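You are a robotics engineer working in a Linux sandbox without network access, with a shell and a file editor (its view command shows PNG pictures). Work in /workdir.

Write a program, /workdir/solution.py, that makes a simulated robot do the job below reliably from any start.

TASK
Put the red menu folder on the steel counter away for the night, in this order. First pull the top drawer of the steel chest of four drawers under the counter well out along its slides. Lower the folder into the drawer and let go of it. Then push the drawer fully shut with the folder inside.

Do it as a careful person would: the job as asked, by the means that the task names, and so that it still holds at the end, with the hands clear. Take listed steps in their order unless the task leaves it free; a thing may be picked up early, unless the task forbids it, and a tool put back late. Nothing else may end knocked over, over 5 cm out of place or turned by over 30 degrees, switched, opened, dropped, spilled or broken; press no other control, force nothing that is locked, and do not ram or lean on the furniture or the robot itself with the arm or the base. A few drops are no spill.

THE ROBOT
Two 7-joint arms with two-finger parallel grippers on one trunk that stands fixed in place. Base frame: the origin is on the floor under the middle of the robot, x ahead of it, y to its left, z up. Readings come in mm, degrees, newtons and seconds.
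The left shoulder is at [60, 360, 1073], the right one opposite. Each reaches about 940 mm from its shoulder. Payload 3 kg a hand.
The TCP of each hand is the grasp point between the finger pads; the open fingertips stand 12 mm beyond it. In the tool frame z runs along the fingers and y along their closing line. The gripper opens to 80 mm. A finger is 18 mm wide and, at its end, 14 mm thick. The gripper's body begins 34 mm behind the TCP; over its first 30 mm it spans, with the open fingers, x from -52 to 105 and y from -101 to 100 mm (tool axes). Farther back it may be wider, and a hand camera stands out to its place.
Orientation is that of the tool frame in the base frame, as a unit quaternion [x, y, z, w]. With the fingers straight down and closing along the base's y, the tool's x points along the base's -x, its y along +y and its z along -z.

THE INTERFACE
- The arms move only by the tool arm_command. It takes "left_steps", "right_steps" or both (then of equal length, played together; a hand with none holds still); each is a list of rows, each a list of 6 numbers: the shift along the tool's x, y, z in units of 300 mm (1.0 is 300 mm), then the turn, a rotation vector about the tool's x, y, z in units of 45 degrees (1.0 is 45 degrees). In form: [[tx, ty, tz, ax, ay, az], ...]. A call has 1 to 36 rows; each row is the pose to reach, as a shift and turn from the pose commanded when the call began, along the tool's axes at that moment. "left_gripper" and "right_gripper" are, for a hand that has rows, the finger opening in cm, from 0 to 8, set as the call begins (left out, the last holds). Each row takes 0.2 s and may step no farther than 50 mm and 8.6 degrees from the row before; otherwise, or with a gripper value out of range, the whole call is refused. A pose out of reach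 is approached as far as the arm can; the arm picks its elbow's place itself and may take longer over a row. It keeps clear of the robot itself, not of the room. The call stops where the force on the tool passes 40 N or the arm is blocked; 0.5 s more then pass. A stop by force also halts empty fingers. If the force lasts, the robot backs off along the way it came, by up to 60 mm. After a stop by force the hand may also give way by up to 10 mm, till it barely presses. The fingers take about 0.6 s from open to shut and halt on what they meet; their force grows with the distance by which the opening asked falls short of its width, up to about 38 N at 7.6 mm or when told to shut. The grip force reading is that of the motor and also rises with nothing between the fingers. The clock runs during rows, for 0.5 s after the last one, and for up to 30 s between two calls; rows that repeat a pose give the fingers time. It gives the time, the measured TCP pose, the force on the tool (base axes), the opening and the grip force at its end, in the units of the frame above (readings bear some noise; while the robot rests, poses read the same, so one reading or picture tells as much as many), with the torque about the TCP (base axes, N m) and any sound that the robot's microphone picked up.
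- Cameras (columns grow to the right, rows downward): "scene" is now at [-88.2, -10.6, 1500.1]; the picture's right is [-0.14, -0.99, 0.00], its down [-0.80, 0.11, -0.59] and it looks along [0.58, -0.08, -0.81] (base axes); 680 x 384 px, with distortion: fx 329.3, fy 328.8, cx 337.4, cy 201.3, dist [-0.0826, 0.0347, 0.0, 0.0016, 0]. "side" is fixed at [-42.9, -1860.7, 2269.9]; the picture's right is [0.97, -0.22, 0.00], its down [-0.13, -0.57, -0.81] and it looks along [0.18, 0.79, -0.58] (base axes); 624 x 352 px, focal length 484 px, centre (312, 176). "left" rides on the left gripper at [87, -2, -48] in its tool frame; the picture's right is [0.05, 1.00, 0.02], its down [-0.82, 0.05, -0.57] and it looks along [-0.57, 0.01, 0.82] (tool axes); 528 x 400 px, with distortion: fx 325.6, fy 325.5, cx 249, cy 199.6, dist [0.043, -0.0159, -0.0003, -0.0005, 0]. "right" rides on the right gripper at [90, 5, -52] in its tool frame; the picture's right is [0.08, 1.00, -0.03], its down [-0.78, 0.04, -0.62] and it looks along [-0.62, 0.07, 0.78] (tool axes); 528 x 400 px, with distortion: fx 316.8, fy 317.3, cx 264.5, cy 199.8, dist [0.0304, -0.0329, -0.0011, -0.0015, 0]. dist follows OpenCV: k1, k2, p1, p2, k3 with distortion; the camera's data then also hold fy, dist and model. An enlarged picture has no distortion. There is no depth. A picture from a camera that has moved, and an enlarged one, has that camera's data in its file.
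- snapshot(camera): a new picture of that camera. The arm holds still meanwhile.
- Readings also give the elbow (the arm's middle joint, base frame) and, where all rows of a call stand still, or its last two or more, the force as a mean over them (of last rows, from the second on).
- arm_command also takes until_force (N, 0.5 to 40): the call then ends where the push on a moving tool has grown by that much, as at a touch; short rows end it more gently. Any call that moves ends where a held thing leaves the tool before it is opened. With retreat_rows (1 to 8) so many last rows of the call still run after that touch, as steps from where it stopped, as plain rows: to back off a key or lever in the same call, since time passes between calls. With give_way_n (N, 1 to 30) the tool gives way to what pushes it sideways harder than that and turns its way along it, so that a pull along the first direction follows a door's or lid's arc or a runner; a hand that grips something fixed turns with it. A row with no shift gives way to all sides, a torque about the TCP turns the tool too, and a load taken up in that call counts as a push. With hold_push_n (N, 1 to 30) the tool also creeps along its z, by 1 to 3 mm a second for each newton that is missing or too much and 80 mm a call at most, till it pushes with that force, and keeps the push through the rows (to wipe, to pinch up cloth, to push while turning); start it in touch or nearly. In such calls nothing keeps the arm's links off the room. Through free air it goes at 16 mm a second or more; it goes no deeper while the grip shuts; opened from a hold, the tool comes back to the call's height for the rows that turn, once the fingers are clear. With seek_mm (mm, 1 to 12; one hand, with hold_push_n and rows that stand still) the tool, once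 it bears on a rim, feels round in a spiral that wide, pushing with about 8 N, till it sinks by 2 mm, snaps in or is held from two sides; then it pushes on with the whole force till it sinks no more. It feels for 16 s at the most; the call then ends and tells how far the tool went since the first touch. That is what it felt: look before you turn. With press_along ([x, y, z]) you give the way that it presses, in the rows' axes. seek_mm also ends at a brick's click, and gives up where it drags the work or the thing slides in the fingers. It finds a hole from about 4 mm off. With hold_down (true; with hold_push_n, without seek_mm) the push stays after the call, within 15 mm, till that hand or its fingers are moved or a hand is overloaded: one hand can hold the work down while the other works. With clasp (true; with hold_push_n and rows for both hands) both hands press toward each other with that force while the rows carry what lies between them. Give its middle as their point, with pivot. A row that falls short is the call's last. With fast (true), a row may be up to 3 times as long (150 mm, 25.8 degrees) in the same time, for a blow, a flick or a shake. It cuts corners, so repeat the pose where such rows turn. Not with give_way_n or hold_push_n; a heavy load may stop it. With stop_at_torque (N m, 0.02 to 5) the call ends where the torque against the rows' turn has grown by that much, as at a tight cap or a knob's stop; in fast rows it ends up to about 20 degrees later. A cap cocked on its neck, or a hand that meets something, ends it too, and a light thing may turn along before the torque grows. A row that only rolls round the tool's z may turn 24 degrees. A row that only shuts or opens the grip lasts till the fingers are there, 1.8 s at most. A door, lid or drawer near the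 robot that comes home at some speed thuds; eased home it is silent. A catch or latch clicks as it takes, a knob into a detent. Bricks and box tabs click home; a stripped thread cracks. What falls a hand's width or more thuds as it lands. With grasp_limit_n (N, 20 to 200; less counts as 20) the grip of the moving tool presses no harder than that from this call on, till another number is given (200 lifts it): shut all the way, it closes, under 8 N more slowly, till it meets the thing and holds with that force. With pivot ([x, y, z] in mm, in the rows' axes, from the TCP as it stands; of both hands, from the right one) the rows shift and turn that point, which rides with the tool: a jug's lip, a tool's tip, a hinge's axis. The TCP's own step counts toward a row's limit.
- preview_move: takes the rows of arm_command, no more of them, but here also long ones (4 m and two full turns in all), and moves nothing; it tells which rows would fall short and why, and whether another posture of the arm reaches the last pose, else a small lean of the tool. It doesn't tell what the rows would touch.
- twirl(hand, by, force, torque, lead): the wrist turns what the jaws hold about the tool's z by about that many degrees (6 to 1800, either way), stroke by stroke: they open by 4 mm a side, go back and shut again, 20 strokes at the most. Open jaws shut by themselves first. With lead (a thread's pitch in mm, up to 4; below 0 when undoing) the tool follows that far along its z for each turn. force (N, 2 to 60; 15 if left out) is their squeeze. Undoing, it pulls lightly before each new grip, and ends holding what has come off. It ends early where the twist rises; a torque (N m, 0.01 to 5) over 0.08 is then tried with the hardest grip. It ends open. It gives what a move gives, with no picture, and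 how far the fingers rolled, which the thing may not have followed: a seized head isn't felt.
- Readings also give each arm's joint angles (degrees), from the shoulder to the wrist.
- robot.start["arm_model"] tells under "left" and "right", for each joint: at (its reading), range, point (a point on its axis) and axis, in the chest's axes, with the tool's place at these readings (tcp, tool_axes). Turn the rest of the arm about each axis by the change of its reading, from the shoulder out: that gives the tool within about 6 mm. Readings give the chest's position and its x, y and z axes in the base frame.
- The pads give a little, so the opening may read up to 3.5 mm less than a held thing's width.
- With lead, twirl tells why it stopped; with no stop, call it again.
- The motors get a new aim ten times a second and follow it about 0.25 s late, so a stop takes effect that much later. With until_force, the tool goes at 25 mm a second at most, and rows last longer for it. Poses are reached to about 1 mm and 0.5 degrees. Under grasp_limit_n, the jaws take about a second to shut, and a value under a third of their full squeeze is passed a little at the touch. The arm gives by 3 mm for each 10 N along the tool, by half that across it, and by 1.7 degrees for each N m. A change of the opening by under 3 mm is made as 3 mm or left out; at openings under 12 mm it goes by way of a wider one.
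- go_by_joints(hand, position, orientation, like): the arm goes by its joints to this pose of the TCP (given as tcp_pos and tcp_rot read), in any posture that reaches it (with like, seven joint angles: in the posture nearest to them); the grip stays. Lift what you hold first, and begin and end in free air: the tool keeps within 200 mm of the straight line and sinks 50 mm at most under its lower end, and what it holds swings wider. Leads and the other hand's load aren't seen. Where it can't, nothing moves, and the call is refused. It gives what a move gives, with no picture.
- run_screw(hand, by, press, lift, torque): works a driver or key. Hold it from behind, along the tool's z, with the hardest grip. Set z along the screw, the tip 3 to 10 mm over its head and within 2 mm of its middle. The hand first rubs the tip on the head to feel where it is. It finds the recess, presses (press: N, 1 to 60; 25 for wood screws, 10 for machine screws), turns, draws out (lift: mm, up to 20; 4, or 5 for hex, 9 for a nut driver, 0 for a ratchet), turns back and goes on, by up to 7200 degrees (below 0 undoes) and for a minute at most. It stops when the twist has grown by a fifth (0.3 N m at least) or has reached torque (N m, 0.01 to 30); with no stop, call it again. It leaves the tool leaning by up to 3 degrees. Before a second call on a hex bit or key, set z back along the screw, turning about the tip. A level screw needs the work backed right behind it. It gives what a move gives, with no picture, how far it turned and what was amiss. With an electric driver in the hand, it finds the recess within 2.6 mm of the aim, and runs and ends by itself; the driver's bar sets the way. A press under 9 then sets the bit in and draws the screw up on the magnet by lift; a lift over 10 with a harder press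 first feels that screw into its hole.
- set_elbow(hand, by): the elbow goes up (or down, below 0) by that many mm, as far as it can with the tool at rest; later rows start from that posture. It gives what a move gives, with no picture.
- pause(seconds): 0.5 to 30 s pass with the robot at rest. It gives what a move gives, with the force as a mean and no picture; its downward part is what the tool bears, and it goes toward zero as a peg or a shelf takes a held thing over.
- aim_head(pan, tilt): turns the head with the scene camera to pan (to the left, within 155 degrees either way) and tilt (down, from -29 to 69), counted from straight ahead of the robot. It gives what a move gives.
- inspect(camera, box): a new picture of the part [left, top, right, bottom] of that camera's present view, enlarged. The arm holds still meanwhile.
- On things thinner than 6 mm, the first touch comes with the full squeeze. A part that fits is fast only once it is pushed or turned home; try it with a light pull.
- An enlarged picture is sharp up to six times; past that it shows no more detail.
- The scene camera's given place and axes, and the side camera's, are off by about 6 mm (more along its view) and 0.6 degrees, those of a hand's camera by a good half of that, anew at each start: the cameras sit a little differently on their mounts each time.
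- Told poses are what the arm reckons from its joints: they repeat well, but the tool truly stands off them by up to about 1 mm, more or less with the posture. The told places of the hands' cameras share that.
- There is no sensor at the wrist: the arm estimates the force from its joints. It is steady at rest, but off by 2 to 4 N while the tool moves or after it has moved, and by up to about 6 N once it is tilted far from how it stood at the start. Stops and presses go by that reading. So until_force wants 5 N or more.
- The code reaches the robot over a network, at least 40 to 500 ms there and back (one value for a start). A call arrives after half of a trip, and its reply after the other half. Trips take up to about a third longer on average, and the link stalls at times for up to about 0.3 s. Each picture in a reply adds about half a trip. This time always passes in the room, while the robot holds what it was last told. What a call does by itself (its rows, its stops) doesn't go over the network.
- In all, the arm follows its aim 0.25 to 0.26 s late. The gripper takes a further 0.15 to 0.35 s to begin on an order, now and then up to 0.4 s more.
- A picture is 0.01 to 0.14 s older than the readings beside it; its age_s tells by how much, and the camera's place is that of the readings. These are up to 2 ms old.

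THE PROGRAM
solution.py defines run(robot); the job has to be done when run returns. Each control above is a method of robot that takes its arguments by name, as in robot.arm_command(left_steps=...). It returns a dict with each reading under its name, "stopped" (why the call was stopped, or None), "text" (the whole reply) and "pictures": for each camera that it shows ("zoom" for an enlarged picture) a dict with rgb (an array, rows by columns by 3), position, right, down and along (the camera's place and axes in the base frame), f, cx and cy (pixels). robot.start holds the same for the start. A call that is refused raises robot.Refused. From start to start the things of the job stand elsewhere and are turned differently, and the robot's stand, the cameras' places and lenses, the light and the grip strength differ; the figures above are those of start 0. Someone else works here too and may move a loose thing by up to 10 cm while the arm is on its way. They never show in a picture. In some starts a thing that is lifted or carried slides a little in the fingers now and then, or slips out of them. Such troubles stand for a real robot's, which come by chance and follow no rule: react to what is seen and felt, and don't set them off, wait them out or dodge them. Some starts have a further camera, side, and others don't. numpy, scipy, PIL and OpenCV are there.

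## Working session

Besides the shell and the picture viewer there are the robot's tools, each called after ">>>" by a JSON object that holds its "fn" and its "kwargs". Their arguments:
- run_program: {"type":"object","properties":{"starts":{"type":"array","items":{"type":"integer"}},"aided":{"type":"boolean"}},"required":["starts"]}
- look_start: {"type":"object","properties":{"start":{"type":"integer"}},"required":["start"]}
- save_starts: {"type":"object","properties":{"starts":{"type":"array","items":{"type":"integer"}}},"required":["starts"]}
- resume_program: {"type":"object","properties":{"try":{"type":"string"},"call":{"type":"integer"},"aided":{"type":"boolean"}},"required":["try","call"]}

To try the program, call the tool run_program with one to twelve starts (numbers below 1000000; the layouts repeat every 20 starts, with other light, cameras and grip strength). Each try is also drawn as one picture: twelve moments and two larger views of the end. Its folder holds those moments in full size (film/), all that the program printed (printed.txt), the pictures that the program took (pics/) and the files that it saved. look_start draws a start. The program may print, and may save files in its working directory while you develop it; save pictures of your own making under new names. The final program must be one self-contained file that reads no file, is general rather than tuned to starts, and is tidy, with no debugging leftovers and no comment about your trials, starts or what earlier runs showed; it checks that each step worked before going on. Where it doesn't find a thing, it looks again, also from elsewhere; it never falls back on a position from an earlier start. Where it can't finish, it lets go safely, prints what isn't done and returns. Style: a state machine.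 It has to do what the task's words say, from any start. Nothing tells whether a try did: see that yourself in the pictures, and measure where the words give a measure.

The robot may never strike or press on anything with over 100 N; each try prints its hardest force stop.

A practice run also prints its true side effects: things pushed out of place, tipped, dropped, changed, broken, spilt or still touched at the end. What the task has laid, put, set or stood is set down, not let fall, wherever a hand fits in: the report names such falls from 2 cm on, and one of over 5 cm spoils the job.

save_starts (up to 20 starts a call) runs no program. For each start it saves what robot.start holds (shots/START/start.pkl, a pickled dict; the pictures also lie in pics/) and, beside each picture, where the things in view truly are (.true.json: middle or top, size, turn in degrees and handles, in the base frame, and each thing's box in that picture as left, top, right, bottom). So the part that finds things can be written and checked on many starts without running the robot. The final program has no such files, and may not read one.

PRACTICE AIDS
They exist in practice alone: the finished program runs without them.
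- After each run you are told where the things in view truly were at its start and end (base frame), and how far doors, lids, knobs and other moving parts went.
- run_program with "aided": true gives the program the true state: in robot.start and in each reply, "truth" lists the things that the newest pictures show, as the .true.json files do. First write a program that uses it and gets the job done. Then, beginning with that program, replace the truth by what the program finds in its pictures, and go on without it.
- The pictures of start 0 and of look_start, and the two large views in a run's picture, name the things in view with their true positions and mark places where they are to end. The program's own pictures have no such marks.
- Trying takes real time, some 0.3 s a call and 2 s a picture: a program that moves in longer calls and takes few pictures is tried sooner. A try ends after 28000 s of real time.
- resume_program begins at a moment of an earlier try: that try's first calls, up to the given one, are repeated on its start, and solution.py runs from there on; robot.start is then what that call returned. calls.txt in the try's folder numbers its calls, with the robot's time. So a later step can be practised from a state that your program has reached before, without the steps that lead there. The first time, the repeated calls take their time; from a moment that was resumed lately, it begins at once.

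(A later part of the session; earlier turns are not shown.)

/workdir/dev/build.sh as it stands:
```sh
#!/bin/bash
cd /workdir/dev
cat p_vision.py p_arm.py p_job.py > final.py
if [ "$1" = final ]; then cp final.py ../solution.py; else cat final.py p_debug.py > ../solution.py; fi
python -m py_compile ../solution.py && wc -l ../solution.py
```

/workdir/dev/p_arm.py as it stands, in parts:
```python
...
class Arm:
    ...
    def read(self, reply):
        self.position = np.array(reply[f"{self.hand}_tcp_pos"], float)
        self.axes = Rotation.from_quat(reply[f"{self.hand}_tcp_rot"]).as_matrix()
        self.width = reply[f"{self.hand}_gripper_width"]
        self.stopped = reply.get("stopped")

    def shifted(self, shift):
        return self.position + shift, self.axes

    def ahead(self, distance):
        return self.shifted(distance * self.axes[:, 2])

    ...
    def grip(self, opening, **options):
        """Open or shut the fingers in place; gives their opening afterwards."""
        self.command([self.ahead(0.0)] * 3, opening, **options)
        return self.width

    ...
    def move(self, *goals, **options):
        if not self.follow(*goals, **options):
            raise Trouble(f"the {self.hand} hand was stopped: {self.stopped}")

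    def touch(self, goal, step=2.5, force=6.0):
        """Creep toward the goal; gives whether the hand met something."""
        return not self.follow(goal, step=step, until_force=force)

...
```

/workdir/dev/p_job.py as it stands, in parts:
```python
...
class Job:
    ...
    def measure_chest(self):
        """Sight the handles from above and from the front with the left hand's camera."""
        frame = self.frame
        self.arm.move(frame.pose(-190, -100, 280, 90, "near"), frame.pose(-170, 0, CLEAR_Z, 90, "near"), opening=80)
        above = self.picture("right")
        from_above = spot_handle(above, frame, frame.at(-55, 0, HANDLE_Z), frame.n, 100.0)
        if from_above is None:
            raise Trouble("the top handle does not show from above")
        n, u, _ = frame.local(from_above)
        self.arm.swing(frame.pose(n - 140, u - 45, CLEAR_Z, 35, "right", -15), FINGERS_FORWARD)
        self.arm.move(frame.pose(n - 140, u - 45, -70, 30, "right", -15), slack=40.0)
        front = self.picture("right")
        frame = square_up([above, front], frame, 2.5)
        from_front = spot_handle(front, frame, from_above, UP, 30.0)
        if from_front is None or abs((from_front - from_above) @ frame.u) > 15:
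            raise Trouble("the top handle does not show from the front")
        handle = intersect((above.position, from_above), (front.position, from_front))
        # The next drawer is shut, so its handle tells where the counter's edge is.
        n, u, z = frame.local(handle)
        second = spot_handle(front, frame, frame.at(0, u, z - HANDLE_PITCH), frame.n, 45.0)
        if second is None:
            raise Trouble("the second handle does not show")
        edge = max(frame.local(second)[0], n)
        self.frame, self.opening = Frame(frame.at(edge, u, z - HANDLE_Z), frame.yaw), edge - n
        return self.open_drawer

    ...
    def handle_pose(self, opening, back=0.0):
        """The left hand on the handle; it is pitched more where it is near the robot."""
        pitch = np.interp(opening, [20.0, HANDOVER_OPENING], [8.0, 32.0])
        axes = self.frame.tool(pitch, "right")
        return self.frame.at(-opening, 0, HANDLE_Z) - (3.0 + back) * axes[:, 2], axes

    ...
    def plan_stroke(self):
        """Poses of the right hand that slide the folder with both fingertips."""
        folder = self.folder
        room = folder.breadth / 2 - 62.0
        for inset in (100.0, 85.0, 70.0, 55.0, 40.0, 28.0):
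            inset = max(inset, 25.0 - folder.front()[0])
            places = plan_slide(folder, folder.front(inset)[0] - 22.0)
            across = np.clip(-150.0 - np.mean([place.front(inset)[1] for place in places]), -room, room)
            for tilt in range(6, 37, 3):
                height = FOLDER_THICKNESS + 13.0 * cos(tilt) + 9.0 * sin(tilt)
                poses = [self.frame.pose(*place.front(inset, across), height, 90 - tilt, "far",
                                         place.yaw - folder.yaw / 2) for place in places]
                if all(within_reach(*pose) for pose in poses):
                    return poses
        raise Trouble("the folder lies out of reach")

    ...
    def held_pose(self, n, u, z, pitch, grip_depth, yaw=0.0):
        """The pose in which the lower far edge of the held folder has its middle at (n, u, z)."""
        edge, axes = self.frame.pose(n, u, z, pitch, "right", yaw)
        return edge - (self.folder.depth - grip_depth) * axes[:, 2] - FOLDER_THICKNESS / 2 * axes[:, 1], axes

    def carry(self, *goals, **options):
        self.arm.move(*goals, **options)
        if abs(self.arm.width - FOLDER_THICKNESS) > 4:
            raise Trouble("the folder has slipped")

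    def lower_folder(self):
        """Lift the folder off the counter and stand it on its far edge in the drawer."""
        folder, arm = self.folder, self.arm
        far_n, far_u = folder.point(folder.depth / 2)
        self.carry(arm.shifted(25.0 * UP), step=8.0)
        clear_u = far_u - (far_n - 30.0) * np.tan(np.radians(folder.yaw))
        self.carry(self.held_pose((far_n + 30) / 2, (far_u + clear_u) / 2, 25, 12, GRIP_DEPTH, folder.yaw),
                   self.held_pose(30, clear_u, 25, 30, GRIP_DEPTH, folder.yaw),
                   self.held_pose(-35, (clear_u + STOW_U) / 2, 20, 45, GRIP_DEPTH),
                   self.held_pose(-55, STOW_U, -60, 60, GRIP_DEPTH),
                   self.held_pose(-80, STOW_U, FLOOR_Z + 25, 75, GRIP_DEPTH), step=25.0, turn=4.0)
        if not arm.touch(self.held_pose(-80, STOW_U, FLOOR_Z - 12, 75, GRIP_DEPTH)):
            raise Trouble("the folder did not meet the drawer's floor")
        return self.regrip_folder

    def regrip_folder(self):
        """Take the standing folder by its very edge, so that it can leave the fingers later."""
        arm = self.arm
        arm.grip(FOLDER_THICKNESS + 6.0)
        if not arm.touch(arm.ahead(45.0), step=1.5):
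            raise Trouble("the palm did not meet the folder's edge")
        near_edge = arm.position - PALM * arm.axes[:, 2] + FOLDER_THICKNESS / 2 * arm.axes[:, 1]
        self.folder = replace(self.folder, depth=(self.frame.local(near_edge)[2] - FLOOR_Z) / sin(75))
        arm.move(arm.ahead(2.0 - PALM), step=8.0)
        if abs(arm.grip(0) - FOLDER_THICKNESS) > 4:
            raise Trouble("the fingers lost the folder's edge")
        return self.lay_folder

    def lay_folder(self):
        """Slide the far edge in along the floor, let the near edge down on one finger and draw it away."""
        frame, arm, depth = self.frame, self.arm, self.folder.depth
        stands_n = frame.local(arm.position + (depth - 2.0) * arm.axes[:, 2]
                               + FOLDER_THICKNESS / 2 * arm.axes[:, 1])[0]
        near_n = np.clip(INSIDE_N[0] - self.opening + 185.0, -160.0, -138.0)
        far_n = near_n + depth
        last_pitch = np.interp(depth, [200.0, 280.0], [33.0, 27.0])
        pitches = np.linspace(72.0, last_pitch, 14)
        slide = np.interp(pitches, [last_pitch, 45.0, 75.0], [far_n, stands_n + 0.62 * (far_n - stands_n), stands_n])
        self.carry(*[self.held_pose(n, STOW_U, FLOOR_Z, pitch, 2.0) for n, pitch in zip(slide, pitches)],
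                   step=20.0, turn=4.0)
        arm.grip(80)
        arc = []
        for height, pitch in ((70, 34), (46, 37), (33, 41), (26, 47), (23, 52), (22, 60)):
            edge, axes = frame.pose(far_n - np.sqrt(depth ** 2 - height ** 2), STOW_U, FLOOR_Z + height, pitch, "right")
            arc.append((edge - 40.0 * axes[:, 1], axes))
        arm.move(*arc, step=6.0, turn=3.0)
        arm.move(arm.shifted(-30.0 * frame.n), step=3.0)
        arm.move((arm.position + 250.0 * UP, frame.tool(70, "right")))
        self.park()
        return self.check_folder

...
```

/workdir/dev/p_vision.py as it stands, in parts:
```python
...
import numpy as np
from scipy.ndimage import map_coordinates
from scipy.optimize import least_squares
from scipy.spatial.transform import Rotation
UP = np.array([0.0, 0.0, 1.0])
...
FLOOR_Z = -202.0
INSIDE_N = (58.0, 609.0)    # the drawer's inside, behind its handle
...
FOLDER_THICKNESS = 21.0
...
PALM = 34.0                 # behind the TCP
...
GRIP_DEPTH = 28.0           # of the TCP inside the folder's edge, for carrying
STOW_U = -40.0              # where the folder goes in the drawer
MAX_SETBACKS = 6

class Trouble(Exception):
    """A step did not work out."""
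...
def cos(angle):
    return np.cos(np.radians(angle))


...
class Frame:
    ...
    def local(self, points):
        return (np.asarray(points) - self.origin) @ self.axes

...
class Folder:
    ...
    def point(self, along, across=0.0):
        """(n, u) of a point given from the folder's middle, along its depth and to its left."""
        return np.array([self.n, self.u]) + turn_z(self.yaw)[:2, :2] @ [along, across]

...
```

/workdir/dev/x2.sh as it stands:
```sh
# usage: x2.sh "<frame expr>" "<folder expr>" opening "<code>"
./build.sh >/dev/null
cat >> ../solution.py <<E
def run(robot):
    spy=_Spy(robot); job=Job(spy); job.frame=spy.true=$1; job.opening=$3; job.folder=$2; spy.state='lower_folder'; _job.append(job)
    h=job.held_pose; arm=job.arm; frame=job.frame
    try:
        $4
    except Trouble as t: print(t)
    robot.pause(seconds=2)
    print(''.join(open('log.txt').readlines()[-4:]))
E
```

>>> {"fn": "resume_program", "kwargs": {"try": "013_start0", "call": 43, "aided": true}}

```text
start 0: the program ran to its end; ended at 271 s after 41 calls; force stops 1, the hardest at 40 N; side effects: menu folder is still touched; picture: runs/020_start0/film.png
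truly, at the start (base frame, mm): bar tool drawer middle [827.0, 85.0, 704.0], slid to 26.9 (shut 0.0, open 484.0); menu folder middle [761.0, -19.0, 871.0], turned 5.0 degrees; highball glass middle [736.0, -253.0, 933.0], turned -79.0 degrees; polisher's switch middle [667.0, 203.0, 903.0], turned to -0.0 degrees (shut 0.0, open 50.0); tumbler middle [820.0, -296.0, 913.0], turned 130.0 degrees; beer glass middle [762.0, -413.0, 935.0], turned 77.0 degrees; polishing brush middle [792.0, 213.0, 1034.0], turned to 0.0 degrees (shut 0.0, open 360.0); glasswasher power switch middle [698.0, -304.0, 767.0], turned to 50.0 degrees (shut 0.0, open 50.0); glasswasher programme dial middle [711.0, -404.0, 760.0], turned to -0.0 degrees (shut 0.0, open 90.0); orange middle [805.0, -548.0, 895.0], turned 104.0 degrees
truly, at the end (base frame, mm): bar tool drawer middle [455.0, 55.0, 704.0], slid to 400.3 (shut 0.0, open 484.0); menu folder middle [629.0, -30.0, 924.0], turned 4.0 degrees; bar tool drawer top [568.0, 64.0, 658.0], turned -85.0 degrees; polisher's switch middle [667.0, 203.0, 903.0], turned to -0.0 degrees (shut 0.0, open 50.0); highball glass middle [736.0, -253.0, 933.0], turned -79.0 degrees; polishing brush middle [792.0, 213.0, 1034.0], turned to 0.0 degrees (shut 0.0, open 360.0); tumbler middle [820.0, -296.0, 913.0], turned 130.0 degrees; bottle opener middle [457.0, 268.0, 659.0], turned -85.0 degrees; beer glass middle [762.0, -413.0, 935.0], turned 77.0 degrees
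truly, parts that move: bar tool drawer slides from 0 (shut) to 484 (open) mm: 26.9 at the start, 26.8 to 400.3 on the way, 400.3 at the end; polisher's switch turns from 0 (shut) to 50 (open) degrees: -0 at the start, -0 to -0 on the way, -0 at the end; polishing brush turns from 0 (shut) to 360 (open) degrees: 0 at the start, 0 to 0 on the way, 0 at the end; glasswasher power switch turns from 0 (shut) to 50 (open) degrees: 50 at the start, 50 to 50 on the way, 50 at the end; glasswasher programme dial turns from 0 (shut) to 90 (open) degrees: -0 at the start, -0 to -0 on the way, -0 at the end; coaster drawer slides from 0 (shut) to 484 (open) mm: 0 at the start, 0 to 0 on the way, 0 at the end; lid of the olive well turns from 0 (shut) to 95 (open) degrees: -0 at the start, -0 to -0 on the way, -0 at the end; lid of the cherry well turns from 0 (shut) to 95 (open) degrees: -0 at the start, -0 to -0 on the way, -0 at the end
   37 t255 R 19 [-139.4   -9.8   84.6] pitch 74 F [-0.7  1.1 -1.2] w 20.5 q [-12  24  58 123 -49  41 -16]    | in tool [ -3.   1. 119.] tilt 75 foot -178 D400.3
   38 t260 R 19 [-124.3  -99.2   90.7] pitch 13 F [-2.1  2.7 -4.4] w 20.5 q [-55 -86 102 150   0 -30   3]    | in tool [ -3.   1. 119.] tilt 13 foot 21 D400.3
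   39 t264 R 19 [-140.   -10.2   85.1] pitch 74 F [-0.1  1.4 -2.4] w 20.5 q [-14  26  61 123 -51  42 -14]    | in tool [ -3.   0. 120.] tilt 74 foot -177 D400.3
   40 t269 R 19 [-123.8 -100.3   90.7] pitch 13 F [-1.   1.9 -3.7] w 20.5 q [-55 -86 103 150   1 -29   1]    | in tool [ -3.   1. 119.] tilt 13 foot 19 D400.3
```

```bash
cd /workdir/dev && ./x2.sh "Frame([637.8,-10.8,857.6],-43.03)" "Folder(79,-137.1,2.7,279,206)" 360 "arm.move(frame.pose(*job.folder.front(20),10.5,0,'right',2.7),step=8); arm.grip(0); arm.move(arm.shifted(25*UP),step=8)
        way=[h(126,-133,25,12,20,2.7),h(30,-138,25,30,20,2.7),h(-35,-89,20,45,20),h(-55,-40,-60,60,20),h(-80,-40,-177,75,20)]
        for k in range(20):
            job.arm.move(*way,step=25-k*0.1,turn=4); job.arm.move(*way[::-1],step=25-k*0.1,turn=4)"
```

```text
(no output)
```

>>> {"fn": "resume_program", "kwargs": {"try": "013_start9", "call": 40, "aided": true}}

```text
start 9: the program ran to its end; ended at 106 s after 5 calls; force stops 0; side effects: menu folder was dropped, not set down; menu folder was let fall 14 cm into its place; picture: runs/021_start9/film.png
truly, at the start (base frame, mm): bar tool drawer middle [758.0, -123.0, 702.0], slid to 61.3 (shut 0.0, open 484.0); menu folder middle [701.0, -254.0, 869.0], turned 152.0 degrees; highball glass middle [469.0, -293.0, 931.0], turned -130.0 degrees; beer glass middle [374.0, -427.0, 933.0], turned 65.0 degrees; tumbler middle [547.0, -430.0, 911.0], turned 95.0 degrees; polisher's switch middle [763.0, 51.0, 901.0], turned to -0.0 degrees (shut 0.0, open 50.0); glasswasher power switch middle [408.0, -313.0, 765.0], turned to 50.0 degrees (shut 0.0, open 50.0); polishing brush middle [854.0, -35.0, 1032.0], turned to 0.0 degrees (shut 0.0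, open 360.0); glasswasher programme dial middle [344.0, -390.0, 758.0], turned to -0.0 degrees (shut 0.0, open 90.0); orange middle [271.0, -538.0, 893.0], turned 93.0 degrees
truly, at the end (base frame, mm): bar tool drawer middle [537.0, 83.0, 702.0], slid to 363.7 (shut 0.0, open 484.0); menu folder middle [500.0, 38.0, 666.0], turned 152.0 degrees; bar tool drawer top [620.0, 6.0, 655.0], turned -133.0 degrees; polisher's switch middle [763.0, 51.0, 901.0], turned to -0.0 degrees (shut 0.0, open 50.0); highball glass middle [469.0, -293.0, 931.0], turned -130.0 degrees; polishing brush middle [854.0, -35.0, 1032.0], turned to 0.0 degrees (shut 0.0, open 360.0); bottle opener middle [642.0, 217.0, 657.0], turned -93.0 degrees
truly, parts that move: bar tool drawer slides from 0 (shut) to 484 (open) mm: 61.3 at the start, 61.3 to 363.7 on the way, 363.7 at the end; polisher's switch turns from 0 (shut) to 50 (open) degrees: -0 at the start, -0 to -0 on the way, -0 at the end; glasswasher power switch turns from 0 (shut) to 50 (open) degrees: 50 at the start, 50 to 50 on the way, 50 at the end; polishing brush turns from 0 (shut) to 360 (open) degrees: 0 at the start, 0 to 0 on the way, 0 at the end; glasswasher programme dial turns from 0 (shut) to 90 (open) degrees: -0 at the start, -0 to -0 on the way, -0 at the end; coaster drawer slides from 0 (shut) to 484 (open) mm: 0 at the start, 0 to 0 on the way, 0 at the end; lid of the olive well turns from 0 (shut) to 95 (open) degrees: -0 at the start, -0 to -0 on the way, -0 at the end; lid of the cherry well turns from 0 (shut) to 95 (open) degrees: -0 at the start, -0 to -0 on the way, -0 at the end
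the right hand was stopped: stopped in row 19 (right hand): the held thing left the tool; the commanded pose is now the measured one
    1 t94 R  6 [ -40.8 -143.    10.8] pitch 0 F [-3.3 -0.5  0. ] w 59.9 q [ 34  38  22 123 -94 102  69]    | in tool [  0.  -1. 120.] tilt 0 foot 0 D360.9
    2 t97 R  3 [ -41.1 -142.9   11.6] pitch 0 F [-3.1 -0.5  2.4] w 21.8 q [ 34  38  22 123 -94 102  69] {'right_gripper': 0.0}   | in tool [ -0.  -0. 121.] tilt 0 foot 0 D360.9
    3 t98 R  4 [ -40.8 -143.1   35.7] pitch 0 F [-2.9 -0.9 -1.8] w 21.8 q [ 33  35  22 124 -93 102  67]    | in tool [ -0.   0. 121.] tilt 0 foot 22 D360.9
    4 t103 R 22 [-163.   -39.   140.2] pitch 65 F [-1.5 -1.1 -0.6] w 0.0 q [ 18  20  37 108 -41  66  28]  row 19 (right hand): the held thing left the tool; the commanded pose is n ['heard: thud'] | in tool [ 21. 112. 307.] tilt 1 foot -200 D363.6
```

```bash
cd /workdir/dev && ./x2.sh "Frame([637.8,-10.8,857.6],-43.03)" "Folder(79,-137.1,2.7,279,206)" 360 "arm.move(frame.pose(*job.folder.front(20),10.5,0,'right',2.7),step=8); arm.grip(0); arm.move(arm.shifted(25*UP),step=8)
        way=[h(200,-133,25,0,20,2.7),h(126,-133,25,12,20,2.7),h(30,-138,25,30,20,2.7),h(-35,-89,20,35,20),h(-45,-40,-60,35,20),h(-45,-40,-130,35,20)]
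        for k in range(10):
            job.arm.move(*way,step=25-k*0.1,turn=4); job.arm.move(*way[::-1],step=25-k*0.1,turn=4)
        job.arm.move(*way,step=25,turn=4)
        log('second part')
        way=[h(-80,-40,-170,35,20),h(-80,-40,-170,75,20)]
        for k in range(15):
            job.arm.move(*way,step=25-k*0.1,turn=4); job.arm.move(*way[::-1],step=25-k*0.1,turn=4)"
```

```text
(no output)
```

>>> {"fn": "resume_program", "kwargs": {"try": "013_start9", "call": 40, "aided": true}}

```text
start 9: the program ran to its end; ended at 117 s after 7 calls; force stops 0; side effects: none; picture: runs/022_start9/film.png
truly, at the start (base frame, mm): bar tool drawer middle [758.0, -123.0, 702.0], slid to 61.3 (shut 0.0, open 484.0); menu folder middle [701.0, -254.0, 869.0], turned 152.0 degrees; highball glass middle [469.0, -293.0, 931.0], turned -130.0 degrees; beer glass middle [374.0, -427.0, 933.0], turned 65.0 degrees; tumbler middle [547.0, -430.0, 911.0], turned 95.0 degrees; polisher's switch middle [763.0, 51.0, 901.0], turned to -0.0 degrees (shut 0.0, open 50.0); glasswasher power switch middle [408.0, -313.0, 765.0], turned to 50.0 degrees (shut 0.0, open 50.0); polishing brush middle [854.0, -35.0, 1032.0], turned to 0.0 degrees (shut 0.0, open 360.0); glasswasher programme dial middle [344.0, -390.0, 758.0], turned to -0.0 degrees (shut 0.0, open 90.0); orange middle [271.0, -538.0, 893.0], turned 93.0 degrees
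truly, at the end (base frame, mm): bar tool drawer middle [534.0, 87.0, 702.0], slid to 368.8 (shut 0.0, open 484.0); menu folder middle [495.0, 21.0, 666.0], turned 153.0 degrees; bar tool drawer top [616.0, 9.0, 655.0], turned -133.0 degrees; polisher's switch middle [763.0, 51.0, 901.0], turned to -0.0 degrees (shut 0.0, open 50.0); bottle opener middle [638.0, 220.0, 657.0], turned -92.0 degrees; highball glass middle [469.0, -293.0, 931.0], turned -130.0 degrees
truly, parts that move: bar tool drawer slides from 0 (shut) to 484 (open) mm: 61.3 at the start, 61.3 to 368.9 on the way, 368.8 at the end; polisher's switch turns from 0 (shut) to 50 (open) degrees: -0 at the start, -0 to -0 on the way, -0 at the end; glasswasher power switch turns from 0 (shut) to 50 (open) degrees: 50 at the start, 50 to 50 on the way, 50 at the end; polishing brush turns from 0 (shut) to 360 (open) degrees: 0 at the start, 0 to 0 on the way, 0 at the end; glasswasher programme dial turns from 0 (shut) to 90 (open) degrees: -0 at the start, -0 to -0 on the way, -0 at the end
the right hand was stopped: stopped in row 20 (right hand): the held thing left the tool; the commanded pose is now the measured one
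    3 t98 R  4 [ -41.1 -143.    35.9] pitch 0 F [-2.9 -0.8 -1.7] w 21.8 q [ 33  35  22 124 -93 102  67]    | in tool [ -0.   1. 121.] tilt 1 foot 22 D360.9
    4 t104 R 21 [-251.5  -39.3   27. ] pitch 35 F [-1.9 -0.6 -2.6] w 21.8 q [ 40  43  34  96 -69  91  54]    | in tool [ -0.   1. 120.] tilt 35 foot -133 D360.9
    5 t109 R 21 [ -58.1 -145.    35.1] pitch 0 F [-4.5 -1.3 -2. ] w 21.8 q [ 33  36  24 124 -92 104  67]    | in tool [  1.   1. 121.] tilt 1 foot 21 D360.9
    6 t114 R 21 [-251.3  -40.6   59.9] pitch 35 F [-1.  -1.1 -0.5] w 0.0 q [ 39  40  35  97 -68  93  52]  row 20 (right hand): the held thing left the tool; the commanded pose is n ['heard: thud'] | in tool [ 35. 126. 242.] tilt 3 foot -201 D368.9
```

```bash
cd /workdir/dev && python - <<'E'
import re
s=open('p_job.py').read()
a=s.index("    def lower_folder(self):"); b=s.index("        arm.grip(80)\n        arc = []")
new='''    def lower_folder(self):
        """Lift the folder off the counter and stand it on its far edge in the drawer."""
        folder, arm = self.folder, self.arm
        far_n, far_u = folder.point(folder.depth / 2)
        self.carry(arm.shifted(25.0 * UP), step=8.0)
        clear_u = far_u - (far_n - 30.0) * np.tan(np.radians(folder.yaw))
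        self.carry(self.held_pose((far_n + 30) / 2, (far_u + clear_u) / 2, 25, 12, GRIP_DEPTH, folder.yaw),
                   self.held_pose(30, clear_u, 25, 30, GRIP_DEPTH, folder.yaw),
                   self.held_pose(-40, (clear_u + STOW_U) / 2, 20, 45, GRIP_DEPTH),
                   self.held_pose(-70, STOW_U, -40, 62, GRIP_DEPTH),
                   self.held_pose(STAND_N, STOW_U, FLOOR_Z + 30, 90, GRIP_DEPTH), step=25.0, turn=4.0)
        if not arm.touch(self.held_pose(STAND_N, STOW_U, FLOOR_Z - 15, 90, GRIP_DEPTH)):
            raise Trouble("the folder did not meet the drawer's floor")
        return self.regrip_folder

    def regrip_folder(self):
        """Take the standing folder by its very edge, so that it can leave the fingers later."""
        arm = self.arm
        arm.grip(FOLDER_THICKNESS + 6.0)
        if not arm.touch(arm.ahead(45.0)):
            raise Trouble("the palm did not meet the folder's edge")
        self.folder = replace(self.folder, depth=self.frame.local(arm.position)[2] + PALM - FLOOR_Z)
        arm.move(arm.ahead(EDGE_GRIP_DEPTH - PALM), step=8.0)
        if abs(arm.grip(0) - FOLDER_THICKNESS) > 4:
            raise Trouble("the fingers lost the folder's edge")
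        return self.lay_folder

    def lay_folder(self):
        """Slide the far edge in along the floor, let the near edge down on one finger and draw it away."""
        frame, arm, depth = self.frame, self.arm, self.folder.depth
        far_n = np.clip(INSIDE_N[0] - self.opening + 185.0, -160.0, -138.0) + depth
        pitches = np.linspace(90.0, np.interp(depth, [200.0, 280.0], [33.0, 27.0]), 18)
        near_ns = np.linspace(STAND_N, far_n - depth * cos(pitches[-1]), len(pitches))
        self.carry(*[self.held_pose(near_n + depth * cos(pitch), STOW_U, FLOOR_Z + 3.0, pitch, EDGE_GRIP_DEPTH)
                     for near_n, pitch in zip(near_ns, pitches)], step=25.0, turn=4.0)
'''
s=s[:a]+new+s[b:]
s=s.replace("with the left hand's camera","with the hand's camera").replace("The left hand on the handle","The hand on the handle").replace("Poses of the right hand that","Poses of the hand that")
open('p_job.py','w').write(s)
v=open('p_vision.py').read()
v=v.replace("from scipy.ndimage import map_coordinates\n","")
v=v.replace("STOW_U = -40.0              # where the folder goes in the drawer\n","EDGE_GRIP_DEPTH = 2.0       # the same, for laying it down\nSTOW_U = -105.0             # the folder goes to the right of the tools in the drawer\nSTAND_N = -140.0            # it is stood on its edge here, with the hand clear of the counter\n")
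open('p_vision.py','w').write(v)
m=open('p_arm.py').read()
m=m.replace("def touch(self, goal, step=2.5, force=6.0):","def touch(self, goal, step=1.5, force=6.0):")
open('p_arm.py','w').write(m)
E
./build.sh
```

```text
804 ../solution.py
```

>>> {"fn": "run_program", "kwargs": {"starts": [0,1,2,4,10,23], "aided": true}}

```text
start 0: the program ran to its end; ended at 171 s after 77 calls; force stops 0; side effects: none; picture: runs/023_start0/film.png
truly, at the start (base frame, mm): bar tool drawer middle [827.0, 85.0, 704.0], slid to 26.9 (shut 0.0, open 484.0); menu folder middle [761.0, -19.0, 871.0], turned 5.0 degrees; highball glass middle [736.0, -253.0, 933.0], turned -79.0 degrees; polisher's switch middle [667.0, 203.0, 903.0], turned to -0.0 degrees (shut 0.0, open 50.0); tumbler middle [820.0, -296.0, 913.0], turned 130.0 degrees; beer glass middle [762.0, -413.0, 935.0], turned 77.0 degrees; polishing brush middle [792.0, 213.0, 1034.0], turned to 0.0 degrees (shut 0.0, open 360.0); glasswasher power switch middle [698.0, -304.0, 767.0], turned to 50.0 degrees (shut 0.0, open 50.0); glasswasher programme dial middle [711.0, -404.0, 760.0], turned to -0.0 degrees (shut 0.0, open 90.0); orange middle [805.0, -548.0, 895.0], turned 104.0 degrees
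truly, at the end (base frame, mm): bar tool drawer middle [854.0, 87.0, 704.0], slid to -0.0 (shut 0.0, open 484.0); menu folder middle [1039.0, 6.0, 668.0], turned 5.0 degrees
truly, parts that move: bar tool drawer slides from 0 (shut) to 484 (open) mm: 26.9 at the start, -0 to 397.9 on the way, -0 at the end; polisher's switch turns from 0 (shut) to 50 (open) degrees: -0 at the start, -0 to -0 on the way, -0 at the end; polishing brush turns from 0 (shut) to 360 (open) degrees: 0 at the start, 0 to 0 on the way, 0 at the end; glasswasher power switch turns from 0 (shut) to 50 (open) degrees: 50 at the start, 50 to 50 on the way, 50 at the end; glasswasher programme dial turns from 0 (shut) to 90 (open) degrees: -0 at the start, -0 to -0 on the way, -0 at the end; coaster drawer slides from 0 (shut) to 484 (open) mm: 0 at the start, 0 to 0 on the way, 0 at the end; lid of the olive well turns from 0 (shut) to 95 (open) degrees: -0 at the start, -0 to -0 on the way, -0 at the end; lid of the cherry well turns from 0 (shut) to 95 (open) degrees: -0 at the start, -0 to -0 on the way, -0 at the end

start 1: the program ran to its end; ended at 28 s after 12 calls; force stops 0; side effects: tool chest drawer is still touched; picture: runs/023_start1/film.png
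truly, at the start (base frame, mm): bar tool drawer middle [961.0, 168.0, 713.0], slid to 0.0 (shut 0.0, open 484.0); menu folder middle [870.0, 60.0, 879.0], turned 4.0 degrees; polisher's switch middle [775.0, 284.0, 911.0], turned to -0.0 degrees (shut 0.0, open 50.0); polishing brush middle [900.0, 294.0, 1043.0], turned to 0.0 degrees (shut 0.0, open 360.0); highball glass middle [863.0, -174.0, 941.0], turned -129.0 degrees
truly, at the end (base frame, mm): bar tool drawer middle [961.0, 168.0, 713.0], slid to 0.2 (shut 0.0, open 484.0); menu folder middle [870.0, 60.0, 879.0], turned 4.0 degrees; polisher's switch middle [775.0, 284.0, 911.0], turned to -0.0 degrees (shut 0.0, open 50.0); coaster drawer middle [961.0, 168.0, 534.0], slid to 0.0 (shut 0.0, open 484.0); polishing brush middle [900.0, 294.0, 1043.0], turned to 0.0 degrees (shut 0.0, open 360.0); highball glass middle [863.0, -174.0, 941.0], turned -129.0 degrees; cloth drawer middle [961.0, 168.0, 355.0], slid to 0.0 (shut 0.0, open 484.0)
truly, parts that move: bar tool drawer slides from 0 (shut) to 484 (open) mm: 0 at the start, 0 to 0.2 on the way, 0.2 at the end; polisher's switch turns from 0 (shut) to 50 (open) degrees: -0 at the start, -0 to -0 on the way, -0 at the end; polishing brush turns from 0 (shut) to 360 (open) degrees: 0 at the start, 0 to 0 on the way, 0 at the end; coaster drawer slides from 0 (shut) to 484 (open) mm: 0 at the start, 0 to 0 on the way, 0 at the end; cloth drawer slides from 0 (shut) to 484 (open) mm: 0 at the start, 0 to 0 on the way, 0 at the end
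Setback in open_drawer: the fingers missed the handle

start 2: the program ran to its end; ended at 109 s after 50 calls; force stops 1, the hardest at 76 N; side effects: menu folder tipped; menu folder is still touched; picture: runs/023_start2/film.png
truly, at the start (base frame, mm): bar tool drawer middle [886.0, -46.0, 708.0], slid to 0.0 (shut 0.0, open 484.0); menu folder middle [859.0, -192.0, 874.0], turned -18.0 degrees; polisher's switch middle [707.0, 80.0, 906.0], turned to -0.0 degrees (shut 0.0, open 50.0); polishing brush middle [832.0, 83.0, 1037.0], turned to 0.0 degrees (shut 0.0, open 360.0); beer glass middle [746.0, -599.0, 939.0], turned 152.0 degrees; glasswasher power switch middle [708.0, -428.0, 771.0], turned to 50.0 degrees (shut 0.0, open 50.0); highball glass middle [842.0, -451.0, 936.0], turned -147.0 degrees; glasswasher programme dial middle [715.0, -528.0, 764.0], turned to -0.0 degrees (shut 0.0, open 90.0)
truly, at the end (base frame, mm): bar tool drawer middle [589.0, -53.0, 708.0], slid to 297.4 (shut 0.0, open 484.0); menu folder middle [661.0, -161.0, 759.0], turned 1.0 degrees; bar tool drawer top [702.0, -50.0, 661.0], turned -89.0 degrees; polisher's switch middle [707.0, 80.0, 906.0], turned to -0.0 degrees (shut 0.0, open 50.0); bottle opener middle [636.0, 176.0, 662.0], turned -78.0 degrees; glasswasher programme dial middle [715.0, -528.0, 764.0], turned to -0.0 degrees (shut 0.0, open 90.0); highball glass middle [842.0, -451.0, 936.0], turned -147.0 degrees; polishing brush middle [832.0, 83.0, 1037.0], turned to 0.0 degrees (shut 0.0, open 360.0)
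truly, parts that move: bar tool drawer slides from 0 (shut) to 484 (open) mm: 0 at the start, 0 to 398.1 on the way, 297.4 at the end; polisher's switch turns from 0 (shut) to 50 (open) degrees: -0 at the start, -0 to -0 on the way, -0 at the end; polishing brush turns from 0 (shut) to 360 (open) degrees: 0 at the start, 0 to 0 on the way, 0 at the end; glasswasher power switch turns from 0 (shut) to 50 (open) degrees: 50 at the start, 50 to 50 on the way, 50 at the end; glasswasher programme dial turns from 0 (shut) to 90 (open) degrees: -0 at the start, -0 to -0 on the way, -0 at the end; coaster drawer slides from 0 (shut) to 484 (open) mm: 0 at the start, 0 to 0 on the way, 0 at the end; cloth drawer slides from 0 (shut) to 484 (open) mm: 0 at the start, 0 to 0 on the way, 0 at the end; lid of the olive well turns from 0 (shut) to 95 (open) degrees: -0 at the start, -0 to -0 on the way, -0 at the end
Setback in lay_folder: the right hand was stopped: stopped in row 17 (right hand): the force on the tool passed its limit at 76 N (the readings are from after the stop); the commanded pose is now the measured one

start 4: the program ran to its end; ended at 26 s after 12 calls; force stops 0; side effects: none; picture: runs/023_start4/film.png
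truly, at the start (base frame, mm): bar tool drawer middle [803.0, 2.0, 694.0], slid to 77.2 (shut 0.0, open 484.0); menu folder middle [791.0, -109.0, 861.0], turned 3.0 degrees; polisher's switch middle [696.0, 126.0, 893.0], turned to -0.0 degrees (shut 0.0, open 50.0); polishing brush middle [821.0, 133.0, 1024.0], turned to 0.0 degrees (shut 0.0, open 360.0); highball glass middle [777.0, -321.0, 923.0], turned -105.0 degrees; beer glass middle [743.0, -493.0, 926.0], turned 84.0 degrees; glasswasher power switch middle [715.0, -382.0, 758.0], turned to 50.0 degrees (shut 0.0, open 50.0); glasswasher programme dial middle [726.0, -481.0, 750.0], turned to -0.0 degrees (shut 0.0, open 90.0); tumbler middle [867.0, -466.0, 903.0], turned -174.0 degrees
truly, at the end (base frame, mm): bar tool drawer middle [808.0, 2.0, 694.0], slid to 71.8 (shut 0.0, open 484.0); menu folder middle [791.0, -109.0, 861.0], turned 3.0 degrees; polisher's switch middle [696.0, 126.0, 893.0], turned to -0.0 degrees (shut 0.0, open 50.0); bottle opener middle [809.0, 187.0, 649.0], turned 100.0 degrees; coaster drawer middle [880.0, 7.0, 516.0], slid to 0.0 (shut 0.0, open 484.0); highball glass middle [777.0, -321.0, 923.0], turned -105.0 degrees; polishing brush middle [821.0, 133.0, 1024.0], turned to 0.0 degrees (shut 0.0, open 360.0)
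truly, parts that move: bar tool drawer slides from 0 (shut) to 484 (open) mm: 77.2 at the start, 71.8 to 77.2 on the way, 71.8 at the end; polisher's switch turns from 0 (shut) to 50 (open) degrees: -0 at the start, -0 to -0 on the way, -0 at the end; polishing brush turns from 0 (shut) to 360 (open) degrees: 0 at the start, 0 to 0 on the way, 0 at the end; glasswasher power switch turns from 0 (shut) to 50 (open) degrees: 50 at the start, 50 to 50 on the way, 50 at the end; glasswasher programme dial turns from 0 (shut) to 90 (open) degrees: -0 at the start, -0 to -0 on the way, -0 at the end; coaster drawer slides from 0 (shut) to 484 (open) mm: 0 at the start, 0 to 0 on the way, 0 at the end
Setback in open_drawer: the fingers missed the handle

start 10: the program ran to its end; ended at 180 s after 72 calls; force stops 0; side effects: none; picture: runs/023_start10/film.png
truly, at the start (base frame, mm): bar tool drawer middle [839.0, -158.0, 709.0], slid to 0.0 (shut 0.0, open 484.0); menu folder middle [721.0, -271.0, 876.0], turned -47.0 degrees; highball glass middle [515.0, -314.0, 938.0], turned 154.0 degrees; polisher's switch middle [794.0, 57.0, 908.0], turned to -0.0 degrees (shut 0.0, open 50.0); polishing brush middle [888.0, -27.0, 1039.0], turned to 0.0 degrees (shut 0.0, open 360.0); beer glass middle [471.0, -515.0, 940.0], turned 142.0 degrees; glasswasher power switch middle [447.0, -314.0, 772.0], turned to 50.0 degrees (shut 0.0, open 50.0); tumbler middle [603.0, -560.0, 918.0], turned 84.0 degrees; lid of the cherry well middle [865.0, -491.0, 928.0], turned to -0.0 degrees (shut 0.0, open 95.0); lid of the olive well middle [932.0, -416.0, 928.0], turned to -0.0 degrees (shut 0.0, open 95.0); lid of the onion well middle [799.0,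 -565.0, 928.0], turned to -0.0 degrees (shut 0.0, open 95.0); glasswasher programme dial middle [385.0, -392.0, 765.0], turned to -0.0 degrees (shut 0.0, open 90.0); onion middle [826.0, -577.0, 880.0], turned 10.0 degrees; lid of the caper berry well middle [732.0, -639.0, 928.0], turned to -0.0 degrees (shut 0.0, open 95.0); garnish caddy middle [770.0, -607.0, 895.0], turned -132.0 degrees
truly, at the end (base frame, mm): bar tool drawer middle [839.0, -158.0, 709.0], slid to -0.0 (shut 0.0, open 484.0); menu folder middle [894.0, -347.0, 673.0], turned -41.0 degrees; polisher's switch middle [794.0, 57.0, 908.0], turned to -0.0 degrees (shut 0.0, open 50.0); polishing brush middle [888.0, -27.0, 1039.0], turned to 0.0 degrees (shut 0.0, open 360.0); highball glass middle [515.0, -314.0, 938.0], turned 154.0 degrees; glasswasher power switch middle [447.0, -314.0, 772.0], turned to 50.0 degrees (shut 0.0, open 50.0); coaster drawer middle [839.0, -158.0, 530.0], slid to 0.0 (shut 0.0, open 484.0)
truly, parts that move: bar tool drawer slides from 0 (shut) to 484 (open) mm: 0 at the start, 0 to 399.3 on the way, -0 at the end; polisher's switch turns from 0 (shut) to 50 (open) degrees: -0 at the start, -0 to -0 on the way, -0 at the end; polishing brush turns from 0 (shut) to 360 (open) degrees: 0 at the start, 0 to 0 on the way, 0 at the end; glasswasher power switch turns from 0 (shut) to 50 (open) degrees: 50 at the start, 50 to 50 on the way, 50 at the end; lid of the cherry well turns from 0 (shut) to 95 (open) degrees: -0 at the start, -0 to -0 on the way, -0 at the end; lid of the olive well turns from 0 (shut) to 95 (open) degrees: -0 at the start, -0 to -0 on the way, -0 at the end; lid of the onion well turns from 0 (shut) to 95 (open) degrees: -0 at the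 start, -0 to -0 on the way, -0 at the end; glasswasher programme dial turns from 0 (shut) to 90 (open) degrees: -0 at the start, -0 to -0 on the way, -0 at the end
Setback in close_drawer: the right hand fell short of its goal

start 23: the program ran to its end; ended at 123 s after 53 calls; force stops 0; side effects: menu folder is still touched; picture: runs/023_start23/film.png
truly, at the start (base frame, mm): bar tool drawer middle [854.0, 28.0, 704.0], slid to 31.9 (shut 0.0, open 484.0); menu folder middle [921.0, -130.0, 870.0], turned 109.0 degrees; polishing brush middle [820.0, 155.0, 1034.0], turned to 0.0 degrees (shut 0.0, open 360.0); polisher's switch middle [695.0, 141.0, 903.0], turned to -0.0 degrees (shut 0.0, open 50.0); highball glass middle [769.0, -337.0, 932.0], turned -65.0 degrees
truly, at the end (base frame, mm): bar tool drawer middle [559.0, -6.0, 704.0], slid to 328.6 (shut 0.0, open 484.0); menu folder middle [638.0, -101.0, 700.0], turned 97.0 degrees; bar tool drawer top [672.0, 7.0, 657.0], turned -84.0 degrees; polisher's switch middle [695.0, 141.0, 903.0], turned to -0.0 degrees (shut 0.0, open 50.0); bottle opener middle [554.0, 207.0, 659.0], turned -84.0 degrees; highball glass middle [769.0, -337.0, 932.0], turned -65.0 degrees; coaster drawer middle [886.0, 31.0, 525.0], slid to 0.0 (shut 0.0, open 484.0)
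truly, parts that move: bar tool drawer slides from 0 (shut) to 484 (open) mm: 31.9 at the start, 31.6 to 394.9 on the way, 328.6 at the end; polishing brush turns from 0 (shut) to 360 (open) degrees: 0 at the start, 0 to 0 on the way, 0 at the end; polisher's switch turns from 0 (shut) to 50 (open) degrees: -0 at the start, -0 to -0 on the way, -0 at the end; glasswasher power switch turns from 0 (shut) to 50 (open) degrees: 50 at the start, 50 to 50 on the way, 50 at the end; coaster drawer slides from 0 (shut) to 484 (open) mm: 0 at the start, 0 to 0 on the way, 0 at the end; lid of the olive well turns from 0 (shut) to 95 (open) degrees: -0 at the start, -0 to -0 on the way, -0 at the end; lid of the cherry well turns from 0 (shut) to 95 (open) degrees: -0 at the start, -0 to -0 on the way, -0 at the end; lid of the onion well turns from 0 (shut) to 95 (open) degrees: -0 at the start, -0 to -0 on the way, -0 at the end
Setback in lay_folder: the right hand was stopped: stopped in row 6 (right hand): the arm was blocked (hand on something outside); the commanded pose is now the measured one
```

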